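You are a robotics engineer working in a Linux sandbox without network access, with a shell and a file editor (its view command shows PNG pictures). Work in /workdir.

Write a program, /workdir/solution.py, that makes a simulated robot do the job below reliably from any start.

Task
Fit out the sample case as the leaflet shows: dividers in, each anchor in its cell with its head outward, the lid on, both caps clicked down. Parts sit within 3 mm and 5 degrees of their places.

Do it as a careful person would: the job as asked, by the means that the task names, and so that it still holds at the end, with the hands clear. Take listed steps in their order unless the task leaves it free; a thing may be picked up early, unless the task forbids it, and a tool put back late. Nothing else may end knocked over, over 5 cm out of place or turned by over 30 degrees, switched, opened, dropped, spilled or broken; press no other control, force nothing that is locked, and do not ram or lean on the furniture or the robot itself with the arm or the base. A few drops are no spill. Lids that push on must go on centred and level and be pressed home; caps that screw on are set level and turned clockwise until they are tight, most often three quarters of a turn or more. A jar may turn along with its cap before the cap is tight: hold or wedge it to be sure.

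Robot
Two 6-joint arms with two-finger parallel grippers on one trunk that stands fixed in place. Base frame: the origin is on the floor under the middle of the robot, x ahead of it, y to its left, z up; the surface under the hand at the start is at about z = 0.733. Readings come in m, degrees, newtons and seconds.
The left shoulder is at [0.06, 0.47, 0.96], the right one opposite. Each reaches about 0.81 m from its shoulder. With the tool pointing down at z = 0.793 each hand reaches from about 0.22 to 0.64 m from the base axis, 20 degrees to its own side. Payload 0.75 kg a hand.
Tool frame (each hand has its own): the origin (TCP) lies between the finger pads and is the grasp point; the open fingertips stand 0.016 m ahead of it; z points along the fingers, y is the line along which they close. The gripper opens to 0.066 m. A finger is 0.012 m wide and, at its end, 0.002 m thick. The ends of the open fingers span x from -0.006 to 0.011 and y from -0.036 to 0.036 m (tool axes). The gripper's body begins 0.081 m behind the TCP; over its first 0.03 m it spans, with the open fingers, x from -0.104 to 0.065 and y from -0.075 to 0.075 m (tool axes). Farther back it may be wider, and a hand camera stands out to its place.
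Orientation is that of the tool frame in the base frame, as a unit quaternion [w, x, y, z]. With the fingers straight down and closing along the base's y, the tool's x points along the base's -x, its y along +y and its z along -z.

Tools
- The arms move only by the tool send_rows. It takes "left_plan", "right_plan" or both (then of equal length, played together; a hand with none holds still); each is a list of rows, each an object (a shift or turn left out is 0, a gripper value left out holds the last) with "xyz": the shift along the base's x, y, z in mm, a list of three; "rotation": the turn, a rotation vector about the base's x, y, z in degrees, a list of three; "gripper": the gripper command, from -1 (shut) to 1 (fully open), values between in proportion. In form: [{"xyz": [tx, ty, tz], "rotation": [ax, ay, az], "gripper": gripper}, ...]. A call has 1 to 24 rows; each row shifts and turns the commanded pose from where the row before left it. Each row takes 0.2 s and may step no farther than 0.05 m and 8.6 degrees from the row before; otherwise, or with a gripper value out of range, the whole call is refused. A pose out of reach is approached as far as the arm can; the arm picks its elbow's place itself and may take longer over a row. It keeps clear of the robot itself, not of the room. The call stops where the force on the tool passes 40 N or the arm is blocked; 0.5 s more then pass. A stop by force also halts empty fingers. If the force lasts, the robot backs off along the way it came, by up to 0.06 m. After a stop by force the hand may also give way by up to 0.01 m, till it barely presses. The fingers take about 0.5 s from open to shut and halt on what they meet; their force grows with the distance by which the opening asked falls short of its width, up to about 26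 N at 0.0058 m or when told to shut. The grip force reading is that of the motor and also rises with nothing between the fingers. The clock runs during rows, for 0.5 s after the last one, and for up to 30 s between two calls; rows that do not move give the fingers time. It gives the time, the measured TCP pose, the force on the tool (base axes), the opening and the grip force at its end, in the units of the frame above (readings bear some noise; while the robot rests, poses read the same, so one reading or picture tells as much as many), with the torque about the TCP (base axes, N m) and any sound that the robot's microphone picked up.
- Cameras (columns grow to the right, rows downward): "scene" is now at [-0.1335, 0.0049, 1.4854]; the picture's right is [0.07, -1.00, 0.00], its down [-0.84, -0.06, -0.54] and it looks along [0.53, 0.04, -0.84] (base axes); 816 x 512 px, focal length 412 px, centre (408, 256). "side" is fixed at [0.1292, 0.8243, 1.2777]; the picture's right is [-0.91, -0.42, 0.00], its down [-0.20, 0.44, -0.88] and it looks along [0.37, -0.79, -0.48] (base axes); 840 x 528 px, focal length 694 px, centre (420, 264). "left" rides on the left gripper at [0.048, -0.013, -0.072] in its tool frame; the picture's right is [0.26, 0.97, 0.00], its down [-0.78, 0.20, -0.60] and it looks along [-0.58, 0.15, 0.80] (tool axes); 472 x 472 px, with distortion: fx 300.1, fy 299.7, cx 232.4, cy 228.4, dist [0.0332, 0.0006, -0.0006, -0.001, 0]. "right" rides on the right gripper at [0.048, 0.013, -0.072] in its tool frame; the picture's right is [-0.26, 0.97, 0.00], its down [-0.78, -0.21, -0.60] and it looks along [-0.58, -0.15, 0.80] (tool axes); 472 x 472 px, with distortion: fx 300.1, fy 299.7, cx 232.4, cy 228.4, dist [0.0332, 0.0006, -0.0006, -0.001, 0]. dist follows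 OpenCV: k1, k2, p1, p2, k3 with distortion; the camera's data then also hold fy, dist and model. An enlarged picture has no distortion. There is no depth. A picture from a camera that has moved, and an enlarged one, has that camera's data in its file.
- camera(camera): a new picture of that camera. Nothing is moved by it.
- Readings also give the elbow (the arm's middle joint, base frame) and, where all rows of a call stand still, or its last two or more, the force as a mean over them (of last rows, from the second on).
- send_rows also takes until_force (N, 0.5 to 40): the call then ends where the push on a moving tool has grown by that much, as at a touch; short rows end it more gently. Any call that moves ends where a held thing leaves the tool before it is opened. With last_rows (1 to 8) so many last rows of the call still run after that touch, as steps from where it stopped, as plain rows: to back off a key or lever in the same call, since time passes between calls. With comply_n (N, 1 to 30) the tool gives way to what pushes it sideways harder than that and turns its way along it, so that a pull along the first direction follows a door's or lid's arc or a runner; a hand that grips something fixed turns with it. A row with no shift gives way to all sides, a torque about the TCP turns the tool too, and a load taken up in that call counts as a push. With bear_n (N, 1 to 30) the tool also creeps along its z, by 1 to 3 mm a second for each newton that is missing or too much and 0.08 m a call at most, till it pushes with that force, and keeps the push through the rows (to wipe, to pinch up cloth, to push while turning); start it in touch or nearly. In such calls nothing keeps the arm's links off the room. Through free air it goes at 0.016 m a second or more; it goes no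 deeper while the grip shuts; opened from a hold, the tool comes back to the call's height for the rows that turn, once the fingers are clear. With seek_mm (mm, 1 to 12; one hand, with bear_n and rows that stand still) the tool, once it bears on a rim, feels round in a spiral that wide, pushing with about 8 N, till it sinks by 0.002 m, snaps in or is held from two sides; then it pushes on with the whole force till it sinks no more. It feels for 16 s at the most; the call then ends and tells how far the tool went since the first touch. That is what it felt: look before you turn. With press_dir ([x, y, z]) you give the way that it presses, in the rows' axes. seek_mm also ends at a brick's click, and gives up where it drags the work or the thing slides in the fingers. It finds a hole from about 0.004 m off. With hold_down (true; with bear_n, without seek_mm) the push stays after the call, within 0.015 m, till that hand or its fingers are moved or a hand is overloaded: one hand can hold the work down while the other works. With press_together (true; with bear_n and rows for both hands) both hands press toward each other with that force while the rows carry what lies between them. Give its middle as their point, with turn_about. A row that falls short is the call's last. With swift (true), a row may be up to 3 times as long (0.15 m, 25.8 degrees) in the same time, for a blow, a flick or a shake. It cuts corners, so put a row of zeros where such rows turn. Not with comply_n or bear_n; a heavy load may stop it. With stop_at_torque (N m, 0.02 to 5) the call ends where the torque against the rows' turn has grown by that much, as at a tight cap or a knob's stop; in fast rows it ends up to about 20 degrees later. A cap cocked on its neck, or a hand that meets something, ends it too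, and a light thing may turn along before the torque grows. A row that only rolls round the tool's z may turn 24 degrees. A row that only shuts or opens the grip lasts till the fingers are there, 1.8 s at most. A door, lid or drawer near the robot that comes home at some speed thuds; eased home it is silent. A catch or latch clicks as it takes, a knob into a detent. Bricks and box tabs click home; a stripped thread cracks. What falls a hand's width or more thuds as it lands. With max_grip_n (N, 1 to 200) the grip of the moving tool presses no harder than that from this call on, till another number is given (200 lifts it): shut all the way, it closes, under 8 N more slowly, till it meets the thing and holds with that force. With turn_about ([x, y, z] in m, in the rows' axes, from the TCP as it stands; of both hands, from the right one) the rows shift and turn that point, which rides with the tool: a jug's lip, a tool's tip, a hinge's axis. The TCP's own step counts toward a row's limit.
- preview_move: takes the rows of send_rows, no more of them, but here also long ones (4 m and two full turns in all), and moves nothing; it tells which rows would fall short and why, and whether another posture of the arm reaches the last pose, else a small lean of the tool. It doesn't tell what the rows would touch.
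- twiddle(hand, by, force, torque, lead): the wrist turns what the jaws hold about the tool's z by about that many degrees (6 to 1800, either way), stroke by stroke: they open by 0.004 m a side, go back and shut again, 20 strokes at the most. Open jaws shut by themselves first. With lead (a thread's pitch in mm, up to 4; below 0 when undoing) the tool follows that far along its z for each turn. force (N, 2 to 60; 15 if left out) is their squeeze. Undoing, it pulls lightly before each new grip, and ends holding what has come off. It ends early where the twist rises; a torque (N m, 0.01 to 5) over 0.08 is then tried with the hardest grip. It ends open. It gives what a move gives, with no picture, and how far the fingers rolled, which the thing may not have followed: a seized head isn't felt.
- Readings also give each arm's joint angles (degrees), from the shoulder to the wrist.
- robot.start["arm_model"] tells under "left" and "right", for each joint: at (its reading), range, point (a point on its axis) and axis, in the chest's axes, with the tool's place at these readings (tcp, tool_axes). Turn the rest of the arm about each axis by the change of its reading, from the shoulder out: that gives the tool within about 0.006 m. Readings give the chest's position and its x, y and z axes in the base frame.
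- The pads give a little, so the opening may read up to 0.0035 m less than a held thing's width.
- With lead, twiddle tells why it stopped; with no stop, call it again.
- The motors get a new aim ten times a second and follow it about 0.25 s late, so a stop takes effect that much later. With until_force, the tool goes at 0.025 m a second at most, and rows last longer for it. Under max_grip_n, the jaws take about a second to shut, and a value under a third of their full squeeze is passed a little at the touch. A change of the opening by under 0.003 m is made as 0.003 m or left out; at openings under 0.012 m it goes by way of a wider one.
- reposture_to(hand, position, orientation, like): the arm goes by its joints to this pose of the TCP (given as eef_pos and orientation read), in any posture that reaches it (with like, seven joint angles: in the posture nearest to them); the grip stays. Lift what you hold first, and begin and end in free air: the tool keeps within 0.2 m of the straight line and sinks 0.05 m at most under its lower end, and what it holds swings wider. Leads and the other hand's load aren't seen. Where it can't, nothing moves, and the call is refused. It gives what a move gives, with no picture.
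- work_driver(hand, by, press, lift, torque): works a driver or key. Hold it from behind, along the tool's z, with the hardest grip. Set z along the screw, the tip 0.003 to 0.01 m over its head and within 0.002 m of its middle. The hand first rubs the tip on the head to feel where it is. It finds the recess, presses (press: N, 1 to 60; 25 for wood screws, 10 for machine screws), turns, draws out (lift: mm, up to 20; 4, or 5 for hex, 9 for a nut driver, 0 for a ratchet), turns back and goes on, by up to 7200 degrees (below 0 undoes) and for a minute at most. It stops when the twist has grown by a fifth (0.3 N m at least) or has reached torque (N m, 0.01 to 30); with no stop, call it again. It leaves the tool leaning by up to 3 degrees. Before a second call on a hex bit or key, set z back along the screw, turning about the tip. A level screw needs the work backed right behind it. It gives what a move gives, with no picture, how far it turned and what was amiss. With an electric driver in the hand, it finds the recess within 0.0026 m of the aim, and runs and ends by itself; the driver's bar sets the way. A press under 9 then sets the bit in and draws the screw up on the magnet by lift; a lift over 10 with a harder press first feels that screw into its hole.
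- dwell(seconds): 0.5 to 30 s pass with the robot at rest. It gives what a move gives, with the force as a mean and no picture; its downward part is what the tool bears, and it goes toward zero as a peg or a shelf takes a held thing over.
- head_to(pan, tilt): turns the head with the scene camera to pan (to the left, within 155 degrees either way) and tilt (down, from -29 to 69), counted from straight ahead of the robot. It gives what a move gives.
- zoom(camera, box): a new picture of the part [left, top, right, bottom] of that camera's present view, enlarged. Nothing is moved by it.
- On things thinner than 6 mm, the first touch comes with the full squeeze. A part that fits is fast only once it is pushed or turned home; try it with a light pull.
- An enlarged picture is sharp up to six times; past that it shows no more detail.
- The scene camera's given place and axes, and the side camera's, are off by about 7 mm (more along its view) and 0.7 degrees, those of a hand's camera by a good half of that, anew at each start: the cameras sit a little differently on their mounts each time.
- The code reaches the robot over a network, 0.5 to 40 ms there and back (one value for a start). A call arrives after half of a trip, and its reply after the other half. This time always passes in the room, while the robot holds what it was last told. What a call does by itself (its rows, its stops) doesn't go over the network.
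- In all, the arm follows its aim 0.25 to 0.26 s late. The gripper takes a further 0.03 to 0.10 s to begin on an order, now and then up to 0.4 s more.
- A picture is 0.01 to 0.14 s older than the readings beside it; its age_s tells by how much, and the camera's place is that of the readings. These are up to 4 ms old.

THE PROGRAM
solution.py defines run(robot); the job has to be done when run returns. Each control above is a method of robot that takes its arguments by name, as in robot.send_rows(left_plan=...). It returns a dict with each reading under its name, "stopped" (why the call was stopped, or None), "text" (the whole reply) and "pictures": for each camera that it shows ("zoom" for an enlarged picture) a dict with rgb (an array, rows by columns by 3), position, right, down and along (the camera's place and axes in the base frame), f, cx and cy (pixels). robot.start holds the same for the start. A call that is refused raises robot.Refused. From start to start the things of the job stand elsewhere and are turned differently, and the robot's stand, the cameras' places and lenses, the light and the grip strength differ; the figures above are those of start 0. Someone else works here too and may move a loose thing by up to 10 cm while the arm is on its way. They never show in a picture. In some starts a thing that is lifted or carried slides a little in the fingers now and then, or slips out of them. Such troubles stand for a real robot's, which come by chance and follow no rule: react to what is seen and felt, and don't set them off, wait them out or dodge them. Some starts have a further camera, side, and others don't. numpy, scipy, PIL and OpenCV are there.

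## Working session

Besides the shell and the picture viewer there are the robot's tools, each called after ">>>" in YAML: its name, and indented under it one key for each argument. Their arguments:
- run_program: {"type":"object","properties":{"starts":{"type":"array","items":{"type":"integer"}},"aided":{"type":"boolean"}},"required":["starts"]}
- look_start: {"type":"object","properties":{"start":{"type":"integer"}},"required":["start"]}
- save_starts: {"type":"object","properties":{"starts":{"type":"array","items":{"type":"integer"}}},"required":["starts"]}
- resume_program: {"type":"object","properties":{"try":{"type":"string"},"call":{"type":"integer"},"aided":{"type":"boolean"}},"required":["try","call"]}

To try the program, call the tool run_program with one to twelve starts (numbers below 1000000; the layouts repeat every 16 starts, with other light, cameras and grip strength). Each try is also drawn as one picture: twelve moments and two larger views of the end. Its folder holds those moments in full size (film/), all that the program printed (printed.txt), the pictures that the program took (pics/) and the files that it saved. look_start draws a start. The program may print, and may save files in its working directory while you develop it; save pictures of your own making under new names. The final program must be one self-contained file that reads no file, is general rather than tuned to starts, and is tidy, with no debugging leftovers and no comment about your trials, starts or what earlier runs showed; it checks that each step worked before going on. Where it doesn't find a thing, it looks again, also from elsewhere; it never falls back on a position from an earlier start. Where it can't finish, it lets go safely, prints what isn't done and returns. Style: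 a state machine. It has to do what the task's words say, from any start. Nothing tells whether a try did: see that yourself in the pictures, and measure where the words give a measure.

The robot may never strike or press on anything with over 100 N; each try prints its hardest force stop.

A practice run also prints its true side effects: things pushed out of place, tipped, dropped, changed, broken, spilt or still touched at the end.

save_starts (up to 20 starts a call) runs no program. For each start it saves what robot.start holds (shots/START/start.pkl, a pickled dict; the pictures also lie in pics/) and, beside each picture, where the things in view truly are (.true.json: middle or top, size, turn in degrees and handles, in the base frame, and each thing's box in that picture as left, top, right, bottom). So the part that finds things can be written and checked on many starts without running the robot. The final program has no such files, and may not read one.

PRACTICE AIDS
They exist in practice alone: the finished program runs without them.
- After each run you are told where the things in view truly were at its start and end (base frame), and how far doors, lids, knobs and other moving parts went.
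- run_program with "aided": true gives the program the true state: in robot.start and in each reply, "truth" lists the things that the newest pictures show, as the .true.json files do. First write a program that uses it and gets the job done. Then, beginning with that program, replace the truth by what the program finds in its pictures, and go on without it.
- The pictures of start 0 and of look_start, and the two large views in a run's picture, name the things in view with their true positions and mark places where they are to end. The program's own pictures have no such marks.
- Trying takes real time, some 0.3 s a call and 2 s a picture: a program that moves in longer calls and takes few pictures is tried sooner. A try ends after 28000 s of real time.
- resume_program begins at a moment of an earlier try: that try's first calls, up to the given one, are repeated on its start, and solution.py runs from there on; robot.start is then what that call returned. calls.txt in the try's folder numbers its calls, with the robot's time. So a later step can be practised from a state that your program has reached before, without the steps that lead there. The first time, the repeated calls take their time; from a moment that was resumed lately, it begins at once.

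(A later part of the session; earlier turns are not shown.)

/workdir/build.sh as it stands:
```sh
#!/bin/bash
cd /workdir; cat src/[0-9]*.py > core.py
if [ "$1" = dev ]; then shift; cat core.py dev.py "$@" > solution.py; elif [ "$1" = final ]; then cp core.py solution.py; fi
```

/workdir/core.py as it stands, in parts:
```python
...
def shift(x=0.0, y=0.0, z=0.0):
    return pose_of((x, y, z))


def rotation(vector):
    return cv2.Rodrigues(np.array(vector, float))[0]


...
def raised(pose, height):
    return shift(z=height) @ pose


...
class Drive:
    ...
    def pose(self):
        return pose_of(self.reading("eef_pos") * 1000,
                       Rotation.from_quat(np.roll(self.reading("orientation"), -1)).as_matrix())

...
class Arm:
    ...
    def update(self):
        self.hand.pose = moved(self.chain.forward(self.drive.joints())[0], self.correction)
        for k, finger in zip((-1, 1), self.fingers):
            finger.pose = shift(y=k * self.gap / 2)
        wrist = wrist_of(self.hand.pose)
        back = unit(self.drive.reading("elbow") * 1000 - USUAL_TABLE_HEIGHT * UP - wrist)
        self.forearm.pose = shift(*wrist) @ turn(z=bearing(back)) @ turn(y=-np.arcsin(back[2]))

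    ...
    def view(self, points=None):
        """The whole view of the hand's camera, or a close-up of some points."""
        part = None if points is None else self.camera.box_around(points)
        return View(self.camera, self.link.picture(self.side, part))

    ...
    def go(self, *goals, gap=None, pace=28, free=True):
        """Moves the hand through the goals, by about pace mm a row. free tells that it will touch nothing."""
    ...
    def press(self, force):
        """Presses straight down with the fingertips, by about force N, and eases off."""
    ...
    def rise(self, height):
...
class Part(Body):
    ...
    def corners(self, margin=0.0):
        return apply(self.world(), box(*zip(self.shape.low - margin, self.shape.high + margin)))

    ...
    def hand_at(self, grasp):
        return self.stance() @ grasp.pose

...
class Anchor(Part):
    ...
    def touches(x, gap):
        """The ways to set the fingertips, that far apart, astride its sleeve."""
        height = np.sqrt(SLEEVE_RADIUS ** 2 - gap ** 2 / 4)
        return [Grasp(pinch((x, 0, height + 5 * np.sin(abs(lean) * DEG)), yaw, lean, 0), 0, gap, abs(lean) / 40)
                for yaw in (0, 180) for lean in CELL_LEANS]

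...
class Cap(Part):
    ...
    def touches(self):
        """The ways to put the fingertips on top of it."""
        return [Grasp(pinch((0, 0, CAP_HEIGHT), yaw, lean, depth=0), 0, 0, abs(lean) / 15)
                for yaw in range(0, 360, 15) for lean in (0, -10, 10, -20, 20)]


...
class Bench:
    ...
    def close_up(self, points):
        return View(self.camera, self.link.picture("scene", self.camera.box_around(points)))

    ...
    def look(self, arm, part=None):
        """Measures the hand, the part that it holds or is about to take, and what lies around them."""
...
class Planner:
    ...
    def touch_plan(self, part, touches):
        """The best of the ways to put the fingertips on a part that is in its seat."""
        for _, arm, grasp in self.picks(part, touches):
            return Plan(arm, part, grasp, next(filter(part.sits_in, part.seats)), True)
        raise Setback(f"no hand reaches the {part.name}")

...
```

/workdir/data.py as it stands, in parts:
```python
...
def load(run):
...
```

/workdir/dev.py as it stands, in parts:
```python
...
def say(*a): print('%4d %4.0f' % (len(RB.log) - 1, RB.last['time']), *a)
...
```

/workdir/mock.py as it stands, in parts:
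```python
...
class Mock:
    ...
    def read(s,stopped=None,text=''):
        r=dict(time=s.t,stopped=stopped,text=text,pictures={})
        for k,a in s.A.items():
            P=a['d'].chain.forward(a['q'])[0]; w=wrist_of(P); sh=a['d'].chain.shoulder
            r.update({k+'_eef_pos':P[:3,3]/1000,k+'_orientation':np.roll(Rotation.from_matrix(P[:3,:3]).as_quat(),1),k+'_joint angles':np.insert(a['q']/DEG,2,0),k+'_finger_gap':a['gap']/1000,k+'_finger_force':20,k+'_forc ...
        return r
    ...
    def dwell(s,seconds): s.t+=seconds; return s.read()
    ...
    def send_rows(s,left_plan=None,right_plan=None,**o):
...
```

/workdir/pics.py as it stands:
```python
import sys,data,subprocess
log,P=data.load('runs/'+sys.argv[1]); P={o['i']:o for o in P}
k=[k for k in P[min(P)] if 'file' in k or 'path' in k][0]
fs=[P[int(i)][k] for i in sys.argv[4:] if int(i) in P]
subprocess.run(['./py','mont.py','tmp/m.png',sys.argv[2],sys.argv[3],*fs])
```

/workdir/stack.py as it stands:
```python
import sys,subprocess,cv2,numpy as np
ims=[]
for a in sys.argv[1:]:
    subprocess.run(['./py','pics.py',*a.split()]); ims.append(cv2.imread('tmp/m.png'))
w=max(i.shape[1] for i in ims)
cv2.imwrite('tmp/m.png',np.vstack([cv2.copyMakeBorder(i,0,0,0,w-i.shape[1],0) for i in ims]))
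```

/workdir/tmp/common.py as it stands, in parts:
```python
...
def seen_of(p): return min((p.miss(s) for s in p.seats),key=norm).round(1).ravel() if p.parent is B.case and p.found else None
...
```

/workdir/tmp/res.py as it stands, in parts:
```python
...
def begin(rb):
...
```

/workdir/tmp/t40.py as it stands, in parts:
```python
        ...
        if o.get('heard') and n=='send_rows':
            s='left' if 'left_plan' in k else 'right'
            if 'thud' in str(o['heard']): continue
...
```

View /workdir/tmp/m.png

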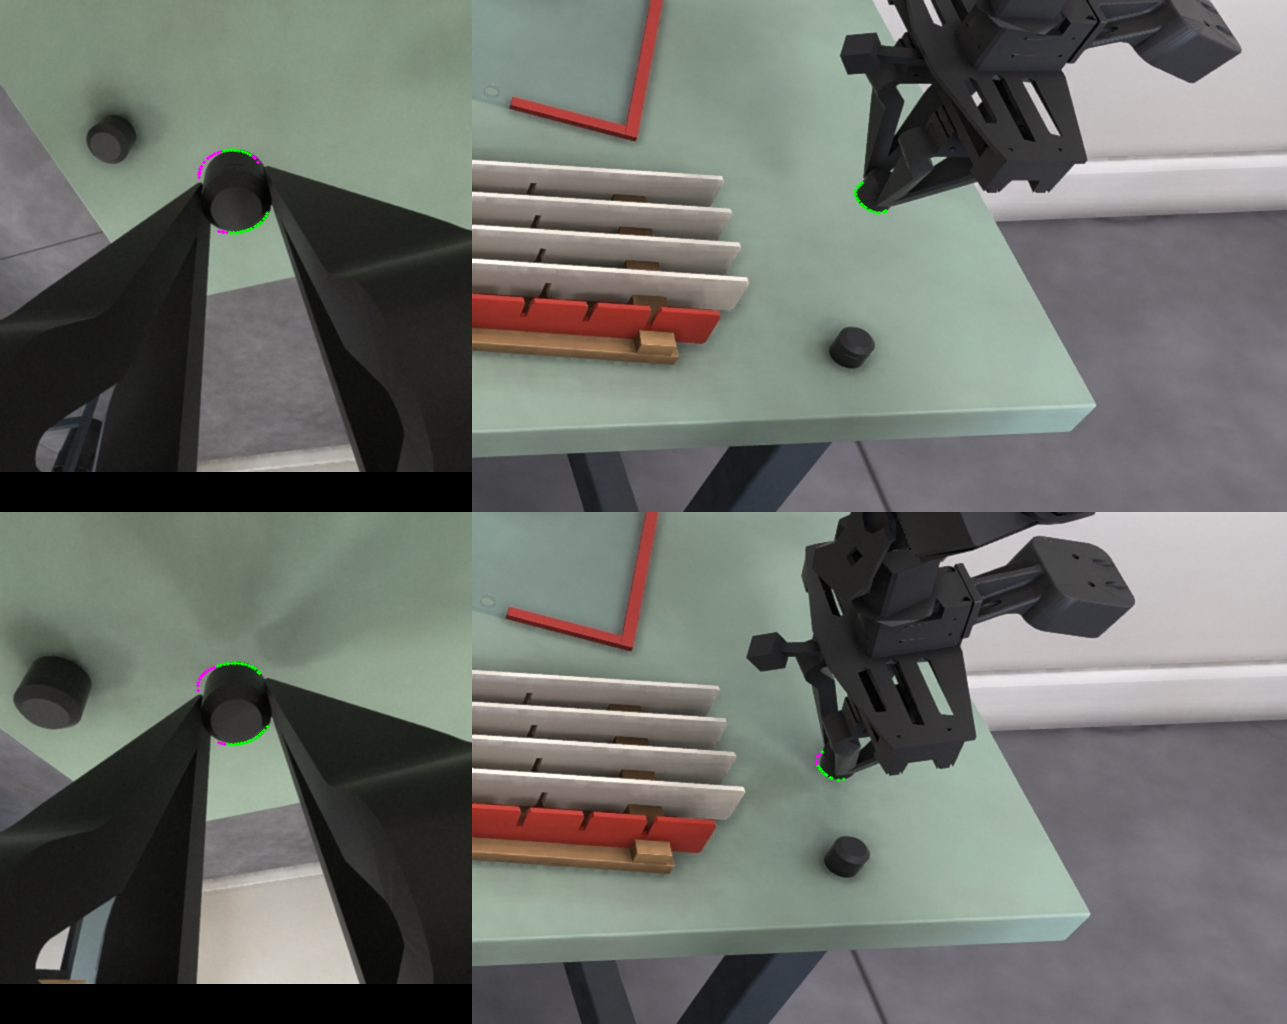

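```bash
cd /workdir && cat runs/02[45]_*/printed.txt runs/04[1-7]_*/printed.txt | grep -E "^Setback" | sed -E 's/(gold|silver|first|second|left|right) //; s/[0-9]//g' | sort | uniq -c | sort -rn | cut -c1-150; for d in runs/02[45]_* runs/04[1-7]_*; do grep -E "SEAT |ASIDE|SLIDE|Setback" $d/printed.txt | grep -B1 -E "case is not|divider.* is not" | cut -c1-70 | sed "s|^|${d:5} |"; done | head -30
```

```text
     17 Setback: the camera does not see the fingers.
     14 Setback: send_rows was refused: . is not a number from - to .
     11 Setback: the hook anchor has rolled on.
      9 Setback: the cross divider is not where it was.
      9 Setback: the cap is not where it was.
      8 Setback: there is no place for the lid.
      8 Setback: no hand reaches the eye anchor.
      7 Setback: the hook anchor is not where it was.
      6 Setback: the cross divider does not go in.
      5 Setback: the lid is not where it was.
      5 Setback: the arm stopped: out of reach.
      4 Setback: the dome anchor is not where it was.
      2 Setback: the hand has not got hold of the first cap.
      2 Setback: the hand does not come free.
      2 Setback: the arm stopped: stopped in row  (left hand): the force on the tool passed its limit at  N (the readings are from after the stop); th
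      1 Setback: the hand is held back.
      1 Setback: the eye anchor is not where it was.
      1 Setback: the case is not where it was.
      1 Setback: the arm stopped: stopped in row  (right hand): the held thing left the tool; the commanded pose is now the measured one.
      1 Setback: the arm can't take the pose for the long divider .
      1 Setback: the arm can't take the pose for the gold hook anchor.
024_start3  329  415 SEAT cross divider left [0. 0.]
024_start3 Setback: the cross divider is not where it was.
024_start3  347  436 SEAT cross divider left [0. 0.]
024_start3 Setback: the cross divider is not where it was.
024_start3  365  457 SEAT cross divider left [0. 0.]
024_start3 Setback: the cross divider is not where it was.
024_start3  383  478 SEAT cross divider left [0. 0.]
024_start3 Setback: the cross divider is not where it was.
024_start3  401  498 SEAT cross divider left [0. 0.]
024_start3 Setback: the cross divider is not where it was.
024_start3  419  519 SEAT cross divider left [0. 0.]
024_start3 Setback: the cross divider is not where it was.
024_start3  436  539 SEAT cross divider left [0. 0.]
024_start3 Setback: the cross divider is not where it was.
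025_start122  306  378 SEAT long divider 3 right [ 0. -0.] roll -0
025_start122 Setback: the case is not where it was.
047_start162  376  507 SEAT cross divider right [-0.  0.] roll -0
047_start162 Setback: the cross divider is not where it was.
047_start162  405  543 ASIDE cross divider right [ 273. -564.  255.] [-0.  0.] [ 44
047_start162 Setback: the cross divider is not where it was.
```

```bash
cd /workdir && cat > tmp/t62.py <<'E'
import glob,re,numpy as np,sys
for d in sys.argv[1:]:
    seq=[]; out=[]
    for l in open('runs/'+d+'/printed.txt'):
        m=re.match(r'\s*(\d+)\s+\d+ look (\w) (.*?) (\d\.\d\d.*) dh .* grip \[(.*)\]',l)
        if m: seq.append((m[3],np.array(m[5].split(),float)[[0,2,4]]))
        elif ' gap ' in l and seq:
            f=lambda g:','.join('%d'%round(v) for v in g)
            out.append(''.join(w[0] for w in seq[0][0].split())+' '+f(seq[0][1])+('>'+f(seq[-1][1]) if abs(seq[0][1]-seq[-1][1]).max()>2 else '')); seq=[]
    print(d,' | '.join(out))
E
./py tmp/t62.py 024_start3 025_start116 025_start122 047_start157 047_start162 025_start120 047_start153; awk '$1>=418 && $1<=430' runs/047_start157/printed.txt | cut -c1-220; ./py - <<'E'
import pickle
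log=pickle.load(open('runs/047_start157/log.pkl','rb'))
for i in range(423,430):
    n,k,o=log[i]
    if n=='send_rows':
        s=[x for x in k if 'plan' in x][0][:-5]; print(i,len(k[s+'_plan']),o['time'],o[s+'_eef_pos'],o[s+'_force'],o[s+'_finger_gap'],o[s+'_finger_force'],o.get('heard'))
E
```

```text
024_start3 gsa -2,1,0 | sda 0,0,0 | sc 0,-1,-3 | cd 1,2,4>0,-1,-6 | ld1 2,1,14>2,0,22
025_start116 sda 0,2,1 | fc -1,2,0 | sc 0,0,-1 | cd 2,4,0>5,-13,-23 | cd -1,2,0>0,0,1 | ld1 0,4,2>0,0,1 | ld2 0,4,2>0,0,0 | ld3 0,4,2>0,0,1 | ld4 0,3,2>1,0,1 | gea 0,0,0 | gha 0,0,0 | gha 0,0,0 | gda 1,1,0 | gda 0,0,0 | gsa 0,0,0 | gca -1,0,0 | sea 0,-1,0 | sha 0,-1,1 | sha 0,0,0 | sda 0,0,0 | ssa 2,0,2 | sca 0,0,0
025_start122 gsa 0,0,0 | fc 0,1,0 | cd 0,1,-1 | ld1 0,2,-2>-4,2,-2 | ld2 0,1,0 | ld3 -6,11,-9>-5,11,-1 | ld4 2,0,0>2,-1,3 | gea 0,-1,1 | gha 1,-1,0 | gda 0,0,-1 | gsa 0,0,0 | gca 0,0,0 | sea 0,0,0 | sha 0,0,0 | sha 0,0,0
047_start157 sda -1,0,0 | fc 0,-1,-24>0,-1,1 | sc -1,2,0 | cd 0,0,0 | ld1 0,0,0 | ld2 0,0,0
047_start162 gha 0,0,0 | gsa 0,0,0 | sda 0,0,0 | sc -2,2,1 | cd 11,8,-32>6,5,-33
025_start120 fc 0,0,-1 | sc 0,0,0 | cd 0,0,0 | ld1 0,0,0 | ld2 0,2,-2 | ld3 0,0,0>0,0,-6 | ld4 1,0,0 | gea 0,-1,1 | gha 0,0,0 | gha 0,0,0 | gda 0,0,0 | gsa 1,0,0 | gca 0,0,0 | sea 0,0,1 | sha 0,0,0 | sha 0,0,0 | sda 0,0,0 | ssa 0,3,-1 | sca 0,2,-3 | l -2,4,1 | fc 0,0,0 | sc -1,-1,0>0,-1,-3
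047_start153 sc 0,-1,-1 | cd 0,0,0 | ld1 0,0,0 | ld2 0,2,-2 | ld3 1,0,0 | ld4 1,0,0 | gea 0,1,8 | gha 0,0,0 | gha 0,0,0 | gda -1,1,0 | gsa 0,0,0 | gca 0,0,0 | sea 0,-1,1 | sha 0,0,0 | sha 1,-1,0 | sda 0,1,0 | ssa 1,0,0 | sca 0,0,0 | l 0,0,0 | fc 0,0,0 | sc 1,-1,-1>1,-2,-4
 418  572 look r long divider 3 0.94 0.89 0.00 0.95 1.00 0.00 dh [-0.2 -0.  -0.3  0.1  0.  -0. ]
 419  574   go [ 461. -335.   40.] miss [ 0.7  1.9  1.2  0.  -0.4  0.2]
 420  575   go [ 461. -335.   40.] miss [ 1.   0.2  0.1  0.  -0.2  0.3]
 421  576   go [ 461. -335.   40.] miss [-1.1 -0.2 -0.9  0.   0.1  0.3]
 422  578   go [ 461. -335.   40.] miss [ 0.  -0.4  0.1 -0.2  0.2  0. ]
 424  578 look r long divider 3 0.96 0.90 0.00 0.98 1.00 0.00 dh [ 0.1  0.   0.5  0.  -0.1 -0. ]
 425  580   gap 0 -> 2.0 30.4
 426  582   go [ 462. -334.   66.] miss [ 0.7  0.6  0.8  0.2 -0.2  0.2]
 427  583    STOPPED stopped in row 5 (right hand): the held thing left the tool; the commanded pose is now the measured one
 429  593   go [ 290. -520.  300.] miss [ 2.6  1.2 10.4 -0.2  1.   0.1]
425 2 579.6 [0.458, -0.3271, 0.7758] [1.8, 0.9, -0.7] 0.002 30.4 None
426 7 581.5 [0.4588, -0.3269, 0.8016] [-0.6, 0.1, -5.3] 0.002 29.8 None
427 7 583.4 [0.4593, -0.3277, 0.8874] [-3.8, -1.3, -0.2] 0.0 23.2 None
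428 24 588.9 [0.3438, -0.4583, 0.996] [7.3, 1.5, 1.3] 0.066 0.2 None
429 16 592.6 [0.286, -0.5245, 1.0455] [1.5, 1.4, -5.5] 0.066 0.1 None
```

```bash
cd /workdir && awk '$1>=1100 && $1<=1160' runs/047_start153/printed.txt | cut -c1-200 | grep -v "^ *[0-9]* *[0-9]*   go" ; cat tmp/t56.py; ./py tmp/t56.py 047_start153 1138 1156 left
```

```text
1102 1575 look l first cap 0.81 0.90 0.85 0.95 0.00 0.00 dh [ 0.4 -0.3 -0.3  0.   0.1  0.3] grip [ 0.1  0.2 -0.2 -0.   0.5  0. ]
1106 1578 look l first cap 0.88 0.90 0.86 0.95 0.00 0.00 dh [ 0.  -0.1  0.1 -0.2  0.  -0.1] grip [ 0.   0.2 -0.1 -0.   0.5  0. ]
1111 1584 look l first cap 0.86 0.90 0.85 0.95 0.00 0.00 dh [-0.1 -0.  -0.1  0.  -0.1  0. ] grip [-0.   0.3  0.  -0.   0.6  0. ]
1115 1588 look l first cap 0.85 0.89 0.85 0.98 0.00 0.00 dh [-0.   0.1 -0.3 -0.1 -0.  -0.1] grip [-0.1  0.3  0.1  0.   0.6  0. ]
1115 1588   sink (12.200000000000003, 5.200000000000003) [ 0.7 -0.5  5.6  0.7 -0.5  5.6]
1119 1593 look l first cap 0.84 0.89 0.85 0.98 0.00 0.00 dh [ 0.1  0.  -0.2  0.   0.  -0.1] grip [-0.1  0.3  0.1  0.   0.5  0. ]
1119 1593   sink (-0.7999999999999972,) [ 1.  -0.7  1.2  1.  -0.6  1.2]
1123 1596 look l first cap 0.82 0.89 0.85 0.98 0.00 0.00 dh [ 0.1  0.  -0.1  0.  -0.2  0. ] grip [-0.1  0.3  0.1  0.1  0.4  0. ]
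1123 1596   sink (-1,) [ 1.1 -0.7  1.2  1.  -0.7  1.2]
1124 1600   gap 32.9 -> 32.6 0.1
1128 1602 look l first cap 0.87 0.90 0.86 0.97 0.00 0.00 dh [ 0.1 -0.2  0.2  0.  -0.1  0. ]
1128 1602 SEATED first cap [0.8 1.7 0.  0.8 1.7 0. ] true None roll 0
1134 1616 look l first cap 0.80 0.90 0.85 0.94 0.47 0.00 dh [-0.7  0.2 -0.2 -0.  -0.3 -0.1]
1137 1616 look l first cap 0.82 0.89 0.86 0.94 0.41 0.00 dh [-0.1  0.1  0.  -0.  -0.1 -0. ]
1141 1624 look l first cap 0.82 0.90 0.85 0.96 0.30 0.00 dh [ 0.  -0.1  0.1  0.1 -0.   0. ]
1145 1633   pressed 12 None [337.51 144.26  74.16] [[352.0, 144.1, 798.1], [351.8, 144.5, 798.3], [351.6, 144.7, 798.6]] [1.6, -1.1, 15.6]
1148 1637   pressed 16 None [337.   145.64  73.97] [[351.9, 144.9, 798.3], [351.8, 145.1, 798.5], [351.1, 146.1, 798.4]] [0.6, -0.1, 17.1]
1150 1642    SOUND heard: snap
1151 1643   pressed 20 None [336.78 147.02  73.16] [[351.5, 146.1, 798.0], [351.4, 146.9, 797.5], [350.9, 147.5, 797.6]] [4.1, -3.5, 21.2]
1155 1645 look l first cap 0.74 0.81 0.82 0.95 1.00 0.00 dh [-0.4 -0.4 -0.5  0.2 -0.1  0.1]
1155 1645 CLICKED first cap left None [1.1 0.  0.  1.1 0.  0. ]
1155 1645 SEAT second cap right [-0.  0.] roll 0
1160 1660 look r second cap 1.00 0.82 0.00 1.00 1.00 0.00 dh [ 0.1  0.4  0.4  0.   0.  -0. ]
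import pickle,sys,numpy as np
sys.path.insert(0,'/workdir')
from core import *
np.set_printoptions(precision=1,suppress=True,linewidth=200)
def tpose(t): return shift(*np.array(t['centre']) * 1000) @ turn(z=t['yaw'] * DEG)
log=pickle.load(open(f'runs/{sys.argv[1]}/log.pkl','rb')); last=None; side=sys.argv[4]
for i in range(int(sys.argv[2]),int(sys.argv[3])):
    o=log[i][2]; T={t['name']:t for t in o.get('truth') or []}
    if 'wooden sample case' not in T or log[i][0]!='send_rows': continue
    c=T['wooden sample case']
    s=(c['centre'],c['yaw'],c.get('tilt'),c['foot_top_z'],[np.array(T[n+' anchor']['centre'][:2])*1000 for n in ('gold eye','silver eye','silver hook','silver countersunk') if n+' anchor' in T])
    print(i,len(log[i][1].get(side+'_plan',[])),np.array(o[side+'_eef_pos'])*1000,o[side+'_force'],o.get('heard'),*(s if str(s)!=last else ())); last=str(s)
1138 8 [351.9 144.5 803.7] [0.7, -1.2, 1.8] None [0.36, 0.018, 0.749] -87.0 0 [0.724, 0.774] [array([429.,  77.]), array([436., -34.]), array([400., -35.]), array([291., -42.])]
1142 7 [351.9 144.2 798.3] [-0.1, -0.6, 5.3] None
1143 7 [352.  144.1 798.1] [1.6, -1.1, 15.6] None [0.36, 0.019, 0.749] -87.0 0 [0.724, 0.774] [array([429.,  75.]), array([434., -36.]), array([395., -34.]), array([290., -41.])]
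1144 4 [351.8 144.5 798.3] [-3.1, 3.3, 2.3] None
1145 2 [351.6 144.7 798.6] [-0.8, 1.1, -1.3] None
1146 9 [351.9 144.9 798.3] [0.6, -0.1, 17.1] None
1147 5 [351.8 145.1 798.5] [1.3, -0.4, 0.1] None
1148 2 [351.1 146.1 798.4] [-2.9, 3.3, -2.2] None
1149 11 [351.5 146.1 798. ] [4.1, -3.5, 21.2] None
1150 6 [351.4 146.9 797.5] [0.8, -0.5, 0.5] snap
1151 2 [350.9 147.5 797.6] [-2.1, 3.3, -0.9] None
1152 7 [351.9 146.4 829.4] [2.8, -2.1, -4.7] None
```

```bash
cd /workdir && cat > tmp/t63.py <<'E'
import pickle,sys,glob,re,numpy as np
for d in sorted(glob.glob('runs/02[45]_*')+glob.glob('runs/04[1-7]_*')):
    txt=open(d+'/printed.txt').read()
    ev=[(int(m[1]),m[2]) for m in re.finditer(r'^\s*(\d+)\s+\d+ (SEAT (?:first|second) cap|SEATED (?:first|second) cap \[.*?\]|CLICKED|RESULT|SEAT lid|SEATED lid)',txt,re.M)]
    if len(ev)<4: continue
    log=pickle.load(open(d+'/log.pkl','rb')); last={}; out=[]
    for i in range(ev[0][0],len(log)):
        o=log[i][2]; T={t['name']:np.array(t['centre'])*1000 for t in o.get('truth') or [] if 'anchor' in t['name'] or 'case' in t['name']}
        mv={n:np.abs(p-last[n]).max() for n,p in T.items() if n in last}; last.update(T)
        k=sum(v>0.5 for v in mv.values()); 
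        if k>=4: out.append('%d %s k%d max%.0f case%.0f %s'%(i,[e for j,e in ev if j<i][-1][:32],k,max(mv.values()),mv.get('wooden sample case',0),o.get('heard') or ''))
    print(d[5:],' | '.join(out))
E
./py tmp/t63.py
```

```text
024_start1 
024_start11 
024_start6 
024_start7 
024_start8 
024_start9 
025_start112 
025_start113 
025_start114 1564 SEAT first cap k4 max1 case1 
025_start115 
025_start116 
025_start117 
025_start118 
025_start119 
025_start120 
025_start121 
025_start123 1366 SEATED first cap [0.6 1.2 0.  0. k10 max9 case3 
041_start137 
041_start138 
041_start139 
041_start140 
041_start141 
041_start142 
041_start143 
041_start144 
041_start145 
041_start146 
041_start147 
047_start136 
047_start140 
047_start149 
047_start150 
047_start151 
047_start153 1143 SEATED first cap [0.8 1.7 0.  0. k9 max5 case1 
047_start154 
047_start155 
```

```bash
cd /workdir && for d in runs/025_* runs/04[1-7]_*; do grep -E "SEAT (first|second) cap|SEATED (first|second)|CLICKED|pressed [12][0-9]|snap" $d/printed.txt | sed -E 's/^ *[0-9]+ +[0-9]+ +//; s/SEAT (.).* cap (.)[a-z]+ \[ *(-?[0-9]+).*/| \1\2\3/; s/SEATED.*cap \[ *([-0-9.]+) +([-0-9.]+).*/(\1,\2)/; s/pressed ([0-9]+).*/p\1/; s/CLICKED.*\[ *([-0-9.]+) +([-0-9.]+).*/=>(\1,\2)/; s/SOUND heard: //' | tr '\n' ' ' | sed "s/^/${d:5} /; s/$/\n/"; done; ./py tmp/t56.py 025_start123 1355 1378 left
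```

```text
025_start112 | fr-0 (-1.1,0.4) snap p14 =>(-0.8,0.) | sl0 (0.2,-0.) p14 snap p22 =>(0.9,0.1) 
025_start113 | fr0 (-0.4,0.1) snap p14 =>(-0.8,0.1) | sl-0 (0.8,0.4) p14 snap p22 =>(0.8,0.1) 
025_start114 | fl0 (-1.5,0.) snap p14 =>(-1.3,0.1) | sr-0 | sr-0 (0.8,-1.) snap p14 =>(0.7,-0.2) 
025_start115 | fl-0 (1.2,-0.) snap p14 =>(0.7,0.2) | sr-0 (-1.,-0.1) p14 snap p22 =>(-0.9,0.) 
025_start117 | fl-24 (0.6,0.7) p14 p22 snap p29 =>(-0.8,0.1) | sl0 (0.9,0.3) p14 snap p22 =>(0.6,0.3) 
025_start118 | fl-24 (1.9,0.2) p14 snap p22 =>(0.5,0.3) | sr-0 (-1.9,0.7) p14 snap p22 =>(-0.6,0.1) 
025_start119 | fl-0 (-1.7,0.3) snap p14 =>(-1.,0.) | sr-0 (0.1,0.1) snap p14 =>(0.6,0.1) 
025_start120 | fl-24 (0.6,0.8) p14 snap p22 =>(-0.8,0.) | sl0 (0.1,-0.1) p14 snap p22 =>(0.8,0.2) 
025_start121 | fl-24 (0.8,0.8) snap p14 =>(-0.9,0.1) | sl-0 (1.,0.5) p14 snap p22 =>(0.7,0.1) 
025_start123 | fl-24 (0.6,1.2) p14 p22 snap p29 =>(-0.3,0.1) | sl-0 (0.4,0.3) p14 snap p22 =>(0.9,0.4) 
041_start137 | fl-24 (0.5,1.4) p12 snap p16 =>(0.7,0.1) | sr-0 (-0.6,0.) snap p12 =>(-0.7,-0.) 
041_start138 | fl-0 snap (1.1,0.1) | sr-0 (-0.5,0.1) p12 snap p16 =>(-1.,-0.1) 
041_start139 | fl-24 (0.3,0.8) snap p12 =>(-0.7,0.2) | sl0 (0.7,0.5) p12 snap p16 =>(0.5,0.2) 
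041_start140 | fl0 (0.6,0.4) p12 snap p16 =>(0.6,0.3) | sr-0 (-0.9,0.6) p12 p16 snap p20 =>(-1.,0.1) 
041_start141 | fl-0 (0.8,0.6) p12 p16 snap p20 =>(0.7,0.3) | sr0 (-0.3,0.6) p12 p16 snap p20 =>(-0.7,0.2) 
041_start142 | fl12 (1.,0.1) snap p12 =>(0.7,0.1) | sr0 (-0.6,0.1) snap p12 =>(-0.8,0.2) 
041_start143 | fl-24 (0.5,-1.) p12 p16 p20 snap p24 =>(-0.7,0.1) | sl0 (0.8,-1.1) p12 snap p16 =>(1.3,-0.3) 
041_start144 | fl-0 (0.6,0.1) p12 snap p16 =>(0.6,0.2) | sr0 (-0.3,-0.2) p12 p16 snap p20 =>(-0.7,0.) 
041_start145 | fl-0 (0.9,0.2) p12 snap p16 =>(0.8,-0.) | sr0 (-0.7,0.1) p12 snap p16 =>(-0.9,0.1) 
041_start146 | fr-0 (0.4,-0.7) p12 snap p16 =>(0.7,-0.2) | sl0 (-1.,0.1) p12 snap p16 =>(-0.7,-0.2) 
041_start147 | fl-0 (1.4,0.5) snap p12 =>(0.8,0.2) | sr-0 (-1.,0.6) p12 p16 p20 snap p24 =>(-0.7,-0.) 
047_start136 | fl-24 (0.1,0.7) p12 p16 snap p20 =>(-0.8,-0.) | sl-0 (0.9,0.6) p12 snap p16 =>(0.7,0.1) 
047_start140 | fl0 (0.4,0.3) p12 p16 snap p20 =>(0.6,0.3) | sr0 (-0.9,-0.6) p12 snap p16 =>(-0.9,0.1) 
047_start149 | fr-0 (-0.9,0.3) snap p12 =>(-0.8,0.) | sl0 (1.4,0.6) p12 snap p16 =>(0.4,0.3) 
047_start150 | fr0 (-0.2,0.3) snap p12 =>(-0.9,0.2) | sl-0 (1.4,0.1) snap p12 =>(0.7,0.2) 
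047_start151 | fl-0 (-1.,-0.2) p12 snap p16 =>(-1.,0.1) | sr-0 (0.6,-0.3) p12 snap p16 =>(0.9,-0.1) 
047_start153 | fl-24 (0.8,1.7) p12 p16 snap p20 =>(1.1,0.) | sr-0 (-1.,0.5) snap p12 =>(-0.8,0.1) 
047_start154 | fl-0 (1.7,-0.1) snap p12 =>(1.1,-0.1) | sr-0 (-0.5,-0.2) p12 p16 snap p20 =>(-0.9,-0.) 
047_start155 | fl-24 (0.6,1.) p12 snap p16 =>(-0.8,0.1) | sl0 (1.5,0.1) snap p12 =>(0.7,0.2) 
1358 0 [ 277.3  524.5 1035.9] [-4.9, -2.5, -5.1] None [0.376, 0.044, 0.764] -90.0 0 [0.739, 0.789] [array([447., 100.]), array([448., -13.]), array([415., -12.]), array([304., -11.])]
1362 0 [ 277.3  524.5 1035.9] [-4.3, -2.2, -5.7] None
1363 0 [ 277.3  524.5 1035.9] [-5.8, -2.8, -4.4] None
1364 0 [ 277.3  524.5 1035.9] [-5.7, -2.9, -4.7] None
1365 0 [ 277.3  524.5 1035.9] [-5.7, -2.6, -4.9] None
1366 0 [ 277.3  524.5 1035.9] [-5.0, -2.9, -3.6] None [0.373, 0.044, 0.764] -89.0 0 [0.739, 0.789] [array([446., 100.]), array([448., -12.]), array([414., -11.]), array([304., -12.])]
1367 0 [ 277.3  524.5 1035.9] [-5.5, -3.5, -4.0] None
1368 0 [ 277.3  524.5 1035.9] [-5.0, -2.6, -4.7] None
1369 0 [ 277.3  524.5 1036. ] [-5.4, -2.6, -4.8] snap
1370 0 [ 277.3  524.5 1036. ] [-5.1, -3.0, -3.9] pop
1371 0 [ 277.3  524.5 1036. ] [-5.2, -2.9, -4.5] None
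1372 0 [ 277.3  524.5 1036. ] [-5.3, -2.6, -5.3] None
1376 0 [ 277.3  524.5 1036. ] [-5.6, -2.6, -5.0] None
1377 4 [ 277.4  524.6 1036. ] [0.0, -0.2, -1.8] None
```

```bash
cd /workdir && ./py mkres.py 047_start153 1138 && ./py - <<'E'
import pickle,numpy as np
log=pickle.load(open('runs/047_start153/log.pkl','rb'))
for i in (1142,1143):
    print(i,[(np.round(r.get('xyz',0),1).tolist(),np.round(r.get('rotation',0),2).tolist()) for r in log[i][1]['left_plan']])
open('tmp/x1.py','w').write('''
C1=%r
C2=%r
def state(tag,r):
    T={t['name']:np.array(t['centre'])*1000 for t in r.get('truth') or [] if 'anchor' in t['name'] or 'case' in t['name']}
    mv=[(n.replace(' anchor','')[:10],*(p-LAST[n]).round().astype(int).tolist()) for n,p in T.items() if n in LAST and abs(p-LAST[n]).max()>.5]; LAST.update(T)
    say(tag,(np.array(r['left_eef_pos'])*1000).round(1),r['left_force'],r.get('heard'),mv)
LAST={}
def main(rb):
    begin(rb); a=B.arms[0]; cap=B.caps[0]
    B.look(a,cap)
    state('down',rb.send_rows(left_plan=C1))
    state('press',rb.send_rows(left_plan=C2))
    state('dwell',rb.dwell(seconds=1))
'''%(log[1142][1]['left_plan'],log[1143][1]['left_plan']))
E
./build.sh dev tmp/common.py tmp/res.py tmp/x1.py
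```

```text
1142 [([0.9, -3.2, 0.9], [-0.34, -0.5, -0.04]), ([-2.0, 2.0, -3.7], [0.3, 0.37, -0.28]), ([1.1, 1.2, -2.5], [-0.02, 0.12, 0.26]), ([-0.2, -0.0, -2.0], [-0.02, 0.1, 0.03]), ([-0.1, -0.0, -0.8], [-0.01, 0.04, 0.01]), (0, 0), (0, 0)]
1143 [([-0.8, -1.1, 2.7], [-0.07, -0.2, -0.33]), ([-1.3, 1.1, -2.4], [0.24, 0.31, 0.06]), ([-1.3, 1.1, -2.3], [0.24, 0.31, 0.06]), ([-1.3, 1.1, -2.3], [0.24, 0.31, 0.06]), ([-1.3, 1.1, -2.3], [0.24, 0.31, 0.06]), ([-1.3, 1.1, -2.3], [0.24, 0.31, 0.06]), (0, 0)]
```

>>> resume_program:
  try: "047_start153"
  call: 1138
  aided: true

```text
start 153: the program ran to its end; ended at 1633 s after 10 calls; force stops 0; side effects: sc knob0 is still touched; picture: runs/048_start153/film.png
truly, at the start (base frame, m): wooden sample case middle [0.464, 0.019, 0.749], turned -87.0 degrees; red cross divider middle [0.295, -0.313, 0.748], turned -91.0 degrees; white long divider middle [0.321, -0.313, 0.748], turned -91.0 degrees; white long divider middle [0.347, -0.314, 0.748], turned -91.0 degrees; white long divider middle [0.373, -0.314, 0.748], turned -91.0 degrees; white long divider middle [0.399, -0.314, 0.748], turned -91.0 degrees; gold countersunk anchor middle [0.588, 0.348, 0.734], turned 99.0 degrees; gold stud anchor middle [0.342, 0.225, 0.734], turned 96.0 degrees; gold dome anchor middle [0.655, 0.364, 0.734], turned -95.0 degrees; gold hook anchor middle [0.416, 0.243, 0.735], turned 97.0 degrees; gold eye anchor middle [0.339, 0.366, 0.735], turned 91.0 degrees; silver countersunk anchor middle [0.229, 0.305, 0.734], turned -90.0 degrees; silver stud anchor middle [0.6, 0.221, 0.734], turned 114.0 degrees; silver dome anchor middle [0.291, 0.203, 0.734], turned -81.0 degrees; silver hook anchor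 middle [0.472, 0.228, 0.735], turned -85.0 degrees; silver eye anchor middle [0.518, 0.295, 0.735], turned 97.0 degrees
truly, at the end (base frame, m): wooden sample case middle [0.36, 0.018, 0.749], turned -87.0 degrees; red cross divider middle [0.36, 0.017, 0.745], turned -177.0 degrees; white long divider middle [0.306, 0.014, 0.745], turned -87.0 degrees; white long divider middle [0.343, 0.016, 0.745], turned -87.0 degrees; white long divider middle [0.378, 0.019, 0.745], turned -87.0 degrees; white long divider middle [0.414, 0.021, 0.745], turned -87.0 degrees; gold countersunk anchor middle [0.285, 0.069, 0.74], turned 94.0 degrees; gold stud anchor middle [0.322, 0.07, 0.741], turned 126.0 degrees; gold dome anchor middle [0.357, 0.072, 0.741], turned 10.0 degrees; gold hook anchor middle [0.394, 0.075, 0.741], turned 3.0 degrees; gold eye anchor middle [0.429, 0.077, 0.742], turned 113.0 degrees; silver countersunk anchor middle [0.291, -0.042, 0.74], turned -2.0 degrees; silver stud anchor middle [0.327, -0.038, 0.74], turned -12.0 degrees; silver dome anchor middle [0.364, -0.037, 0.741], turned -88.0 degrees; silver hook anchor middle [0.4, -0.035, 0.741], turned -176.0 degrees; silver eye anchor middle [0.436, -0.034, 0.742], turned -88.0 degrees
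```

```bash
cd /workdir; cut -c1-260 runs/048*/printed.txt | head -20
```

```text
   7 1625 look l first cap 0.82 0.90 0.84 0.93 0.40 0.00 dh [-0.2 -0.1  0.3  0.1 -0.   0. ]
   8 1629 down [351.6 144.3 798.6] [-1.0, 0.2, 6.8] None []
   9 1631 press [351.6 144.4 798.4] [-0.4, 2.0, 15.3] None [('silver stu', 0, 0, -1)]
  10 1633 dwell [351.5 144.4 798.4] [-0.9, 2.2, 15.1] None []
  10 1633 END wall 17 cpu 3



                                                                                                                                                                                                                                                                    
```

```bash
cd /workdir && cat > tmp/x1.py <<'E'
LAST={}
def moves(r):
    T={t['name']:np.array(t['centre'])*1000 for t in r.get('truth') or [] if 'anchor' in t['name'] or 'case' in t['name']}
    mv=[(n.replace(' anchor','')[:10],*(p-LAST[n]).round().astype(int).tolist()) for n,p in T.items() if n in LAST and abs(p-LAST[n])[:2].max()>.5]; LAST.update(T); return mv
def main(rb):
    begin(rb); a=B.arms[0]; cap=B.caps[0]
    B.look(a,cap); plan=P.touch_plan(cap,cap.touches()); top=cap.hand_at(plan.grasp); top[:3,:3]=a.hand.pose[:3,:3]
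    top=raised(a.hand.pose,-6); rng=np.random.default_rng(1); moves(rb.log[-1][2])
    for k in range(70):
        i=len(rb.log); off=rng.normal(0,1.5,2)
        a.go(shift(*off,6)@top,pace=6)
        a.go(shift(*off,-2)@top,pace=2.5,free=False)
        a.press(10)
        ev=[(j-i,rb.log[j][2].get('heard'),m) for j in range(i,len(rb.log)) for m in [moves(rb.log[j][2])] if m or rb.log[j][2].get('heard')]
        if ev or k%10==0: say(k,off.round(1),rb.log[-3][2]['left_force'],ev)
    a.rise(20); B.look(a,cap); say(seen_of(cap))
E
sed -i 's/^hook(Arm,.go.,/if "QUIET" not in globals(): hook(Arm,"go",/; s/^hook(Arm,.press.,/if "QUIET" not in globals(): hook(Arm,"press",/' tmp/common.py; echo "QUIET=1" > tmp/quiet.py; ./build.sh dev tmp/quiet.py tmp/common.py tmp/res.py tmp/x1.py
```

```text
(no output)
```

>>> resume_program:
  try: "047_start153"
  call: 1138
  aided: true

```text
start 153: the program ran to its end; ended at 2156 s after 361 calls; force stops 0; side effects: none; picture: runs/049_start153/film.png
truly, at the start (base frame, m): wooden sample case middle [0.464, 0.019, 0.749], turned -87.0 degrees; red cross divider middle [0.295, -0.313, 0.748], turned -91.0 degrees; white long divider middle [0.321, -0.313, 0.748], turned -91.0 degrees; white long divider middle [0.347, -0.314, 0.748], turned -91.0 degrees; white long divider middle [0.373, -0.314, 0.748], turned -91.0 degrees; white long divider middle [0.399, -0.314, 0.748], turned -91.0 degrees; gold countersunk anchor middle [0.588, 0.348, 0.734], turned 99.0 degrees; gold stud anchor middle [0.342, 0.225, 0.734], turned 96.0 degrees; gold dome anchor middle [0.655, 0.364, 0.734], turned -95.0 degrees; gold hook anchor middle [0.416, 0.243, 0.735], turned 97.0 degrees; gold eye anchor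 middle [0.339, 0.366, 0.735], turned 91.0 degrees; silver countersunk anchor middle [0.229, 0.305, 0.734], turned -90.0 degrees; silver stud anchor middle [0.6, 0.221, 0.734], turned 114.0 degrees; silver dome anchor middle [0.291, 0.203, 0.734], turned -81.0 degrees; silver hook anchor middle [0.472, 0.228, 0.735], turned -85.0 degrees; silver eye anchor middle [0.518, 0.295, 0.735], turned 97.0 degrees
truly, at the end (base frame, m): wooden sample case middle [0.361, 0.017, 0.749], turned -87.0 degrees; red cross divider middle [0.361, 0.017, 0.745], turned -177.0 degrees; white long divider middle [0.306, 0.014, 0.745], turned -87.0 degrees; white long divider middle [0.343, 0.016, 0.745], turned -87.0 degrees; white long divider middle [0.378, 0.018, 0.745], turned -87.0 degrees; white long divider middle [0.414, 0.02, 0.745], turned -87.0 degrees; gold countersunk anchor middle [0.286, 0.068, 0.74], turned 93.0 degrees; gold stud anchor middle [0.322, 0.069, 0.741], turned 125.0 degrees; gold dome anchor middle [0.357, 0.071, 0.741], turned 10.0 degrees; gold hook anchor middle [0.394, 0.074, 0.741], turned 3.0 degrees; gold eye anchor middle [0.43, 0.076, 0.742], turned 113.0 degrees; silver countersunk anchor middle [0.292, -0.042, 0.74], turned -2.0 degrees; silver stud anchor middle [0.326, -0.038, 0.74], turned -9.0 degrees; silver dome anchor middle [0.364, -0.038, 0.741], turned -109.0 degrees; silver hook anchor middle [0.4, -0.036, 0.741], turned -176.0 degrees; silver eye anchor middle [0.436, -0.035, 0.742], turned -88.0 degrees
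```

```bash
cd /workdir; cut -c1-330 runs/049*/printed.txt | head -40
```

```text
   7 1625 look l first cap 0.80 0.89 0.85 0.96 0.40 0.00 dh [-0.2 -0.1  0.3  0.1 -0.   0. ]
  10 1632    SOUND heard: snap
  12 1635 0 [0.5 1.2] [-3.0, 3.5, 20.1] [(2, 'snap', [('silver dom', 0, -1, 0)]), (3, None, [('wooden sam', 0, -1, 0)])]
  17 1642 1 [ 0.5 -2. ] [-1.2, 1.9, 16.7] [(2, None, [('gold stud', 0, -1, 0)])]
  32 1664 4 [0.5 0.4] [3.9, -4.2, 14.2] [(1, None, [('wooden sam', 1, 0, 0)]), (3, None, [('silver stu', -1, 0, 0)])]
  62 1709 10 [ 0.  -0.4] [5.1, -3.8, 14.4] []
  82 1739 14 [0.3 0.3] [1.9, -2.3, 13.7] [(1, None, [('silver cou', 1, 0, 0)])]
  92 1754 16 [-0.6  3.1] [0.2, 0.9, 14.0] [(2, None, [('gold dome', 0, -1, 0)]), (4, None, [('gold dome', 0, 1, 0)])]
  97 1762 17 [1. 1.] [4.0, -5.4, 14.0] [(1, None, [('gold dome', 0, -1, 0), ('gold eye', 0, -1, 0)])]
 107 1777 19 [0.3 0.2] [1.8, -1.3, 14.7] [(2, None, [('gold hook', 0, -1, 0)])]
 112 1785 20 [-1.8 -1. ] [-3.1, 2.8, 12.1] []
 117 1792 21 [-0.1 -1.4] [-1.8, 3.7, 14.6] [(2, None, [('gold hook', 0, 1, 0)])]
 122 1800 22 [-0.1  0.1] [0.2, 1.4, 13.0] [(1, None, [('gold hook', 0, -1, 0)])]
 157 1852 29 [-1.9 -0.5] [2.6, -1.2, 14.3] [(2, None, [('gold count', 0, -1, 0)]), (4, None, [('gold count', 0, 1, 0)])]
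 162 1860 30 [0.1 0.4] [-0.9, 0.1, 14.2] [(2, None, [('gold count', 0, -1, 0)])]
 197 1913 37 [0.4 1.3] [-0.5, 1.6, 14.4] [(1, None, [('gold eye', 1, 0, 0)]), (2, None, [('gold eye', -1, 0, 0)])]
 202 1920 38 [-0.5 -2.2] [3.2, -3.7, 13.9] [(2, None, [('gold eye', 1, 0, 0)]), (3, None, [('gold eye', -1, 0, 0)])]
 207 1928 39 [-0.2 -0.7] [0.9, -1.7, 13.1] [(1, None, [('gold count', 1, 0, 0), ('gold eye', 1, 0, 0)])]
 212 1935 40 [1.2 0.3] [0.0, 0.0, 14.1] []
 217 1943 41 [-2.4 -1.8] [-0.8, -0.2, 13.2] [(3, None, [('gold count', -1, 0, 0)])]
 222 1950 42 [1.3 1. ] [2.6, -1.7, 13.8] [(1, None, [('gold eye', -1, 0, 0)])]
 227 1958 43 [-1. -0.] [2.0, -0.4, 14.3] [(1, None, [('gold eye', 1, 0, 0)]), (2, None, [('gold eye', -1, 0, 0)])]
 232 1966 44 [0.7 0.7] [0.5, 0.4, 12.5] [(1, None, [('gold count', 1, 0, 0), ('gold eye', 1, 0, 0)])]
 237 1973 45 [1.3 0.4] [-0.9, 1.0, 14.9] [(0, None, [('gold count', -1, 0, 0)]), (1, None, [('gold count', 1, 0, 0)])]
 242 1981 46 [-0.1 -0.4] [-0.6, 0.8, 13.4] [(1, None, [('gold count', -1, 0, 0)]), (2, None, [('gold eye', -1, 0, 0)])]
 247 1988 47 [ 1.6 -3.4] [-0.1, 1.2, 13.3] [(1, None, [('gold eye', 1, 0, 0)]), (2, None, [('gold eye', -1, 0, 0)])]
 257 2003 49 [-2.1  0.5] [3.1, -2.4, 16.5] [(1, None, [('gold count', 1, 0, 0), ('gold eye', 1, 0, 0)])]
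 262 2011 50 [-1.   1.3] [2.2, -2.0, 15.5] []
 312 2086 60 [ 2.3 -2.3] [4.1, -4.7, 13.9] []
 357 2154 69 [ 0.  -1.7] [1.9, -1.1, 14.6] [(1, None, [('silver eye', 0, -1, 0)]), (4, None, [('silver hoo', 0, -1, 0)])]
 361 2156 look l first cap 0.81 0.90 0.85 0.90 0.80 0.00 dh [ 0.2  0.  -0.3  0.1 -0.1  0. ]
 361 2156 [ 1.  -0.1  0.   1.  -0.1  0. ]
 361 2156 END wall 846 cpu 8



                                                                                                                                                                                                                                                                                                                                          
```

```bash
cd /workdir && cat > tmp/x1.py <<'E'
LAST={}
def moves(r):
    T={t['name']:np.array(t['centre'])*1000 for t in r.get('truth') or [] if 'anchor' in t['name'] or 'case' in t['name']}
    mv=[(n.replace(' anchor','')[:10],*(p-LAST[n]).round().astype(int).tolist()) for n,p in T.items() if n in LAST and abs(p-LAST[n])[:2].max()>.5]; LAST.update(T); return mv if len(mv)>2 else []
def main(rb):
    begin(rb); a=B.arms[0]; cap=B.caps[0]
    B.look(a,cap); B.close_up(cap.corners(10)); a.view(cap.corners(6)); B.arms[1].view(cap.corners(10))
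    top=raised(a.hand.pose,-5.5); rng=np.random.default_rng(2); moves(rb.log[-1][2])
    for k in range(3): a.go(raised(top,6+3*(k%2)),pace=6)
    for k in range(30):
        i=len(rb.log); off=rng.normal(0,1.0,2)
        a.go(shift(*off,6)@top,pace=6)
        if k%5==0: B.look(a,cap); say(seen_of(cap))
        a.go(shift(*off,-1.5)@top,pace=2.5,free=False)
        a.press(5+k/5)
        ev=[(j-i,rb.log[j][2].get('heard'),m) for j in range(i,len(rb.log)) for m in [moves(rb.log[j][2])] if m or rb.log[j][2].get('heard')]
        if ev or k%5==0: say(k,off.round(1),rb.log[-3][2]['left_force'],ev)
        if J.link.clicks: break
    a.rise(20); B.look(a,cap); say(seen_of(cap)); B.close_up(cap.corners(10)); a.view(cap.corners(6)); B.arms[1].view(cap.corners(10))
E
./build.sh dev tmp/quiet.py tmp/common.py tmp/res.py tmp/x1.py
```

```text
(no output)
```

>>> resume_program:
  try: "047_start153"
  call: 1138
  aided: true

```text
start 153: the program ran to its end; ended at 1859 s after 188 calls; force stops 0; side effects: none; picture: runs/050_start153/film.png
truly, at the start (base frame, m): wooden sample case middle [0.464, 0.019, 0.749], turned -87.0 degrees; red cross divider middle [0.295, -0.313, 0.748], turned -91.0 degrees; white long divider middle [0.321, -0.313, 0.748], turned -91.0 degrees; white long divider middle [0.347, -0.314, 0.748], turned -91.0 degrees; white long divider middle [0.373, -0.314, 0.748], turned -91.0 degrees; white long divider middle [0.399, -0.314, 0.748], turned -91.0 degrees; gold countersunk anchor middle [0.588, 0.348, 0.734], turned 99.0 degrees; gold stud anchor middle [0.342, 0.225, 0.734], turned 96.0 degrees; gold dome anchor middle [0.655, 0.364, 0.734], turned -95.0 degrees; gold hook anchor middle [0.416, 0.243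, 0.735], turned 97.0 degrees; gold eye anchor middle [0.339, 0.366, 0.735], turned 91.0 degrees; silver countersunk anchor middle [0.229, 0.305, 0.734], turned -90.0 degrees; silver stud anchor middle [0.6, 0.221, 0.734], turned 114.0 degrees; silver dome anchor middle [0.291, 0.203, 0.734], turned -81.0 degrees; silver hook anchor middle [0.472, 0.228, 0.735], turned -85.0 degrees; silver eye anchor middle [0.518, 0.295, 0.735], turned 97.0 degrees
truly, at the end (base frame, m): wooden sample case middle [0.36, 0.017, 0.749], turned -87.0 degrees; red cross divider middle [0.36, 0.017, 0.745], turned -177.0 degrees; white long divider middle [0.306, 0.014, 0.745], turned -87.0 degrees; white long divider middle [0.343, 0.016, 0.745], turned -87.0 degrees; white long divider middle [0.378, 0.019, 0.745], turned -87.0 degrees; white long divider middle [0.414, 0.021, 0.745], turned -87.0 degrees; gold countersunk anchor middle [0.285, 0.069, 0.74], turned 94.0 degrees; gold stud anchor middle [0.322, 0.069, 0.741], turned 126.0 degrees; gold dome anchor middle [0.357, 0.072, 0.741], turned 10.0 degrees; gold hook anchor middle [0.394, 0.075, 0.741], turned 3.0 degrees; gold eye anchor middle [0.429, 0.077, 0.742], turned 113.0 degrees; silver countersunk anchor middle [0.291, -0.042, 0.74], turned -2.0 degrees; silver stud anchor middle [0.326, -0.038, 0.74], turned -9.0 degrees; silver dome anchor middle [0.364, -0.038, 0.741], turned -97.0 degrees; silver hook anchor middle [0.4, -0.035, 0.741], turned -176.0 degrees; silver eye anchor middle [0.436, -0.034, 0.742], turned -88.0 degrees
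```

```bash
cd /workdir; grep -v look runs/050*/printed.txt | cut -c1-330 | grep -v '^ *$' | head -40; n=$(grep END runs/050*/printed.txt | awk '{print $1}'); ./py stack.py "050_start153 3 0.7 8 9 10" "050_start153 3 0.7 $((n-2)) $((n-1)) $n"
```

```text
  17 1633 [ 1.2 -0.5  0.   1.2 -0.5  0. ]
  21 1640 0 [ 0.2 -0.5] [-1.9, 1.4, 12.8] []
  45 1668 [ 1.3 -0.3  0.   1.3 -0.3  0. ]
  49 1676 5 [ 1.  -0.3] [0.0, 0.5, 11.6] []
  73 1704 [ 0.9 -0.5  0.   0.9 -0.5  0. ]
  77 1711 10 [0.8 0.2] [1.8, -1.6, 11.5] []
 101 1741 [ 1.  -0.9  0.   1.  -0.9  0. ]
 105 1749 15 [0.8 0.1] [-0.3, -0.6, 12.2] []
 129 1778 [ 1.1 -0.9  0.   1.1 -0.9  0. ]
 133 1787 20 [0.2 1.8] [0.5, 0.0, 12.9] []
 157 1817 [ 1.2 -0.7  0.   1.2 -0.7  0. ]
 161 1825 25 [ 1.  -1.4] [0.0, 1.8, 14.1] []
 185 1856 [ 0.9 -0.6  0.   0.9 -0.6  0. ]
 188 1856 END wall 419 cpu 20
```

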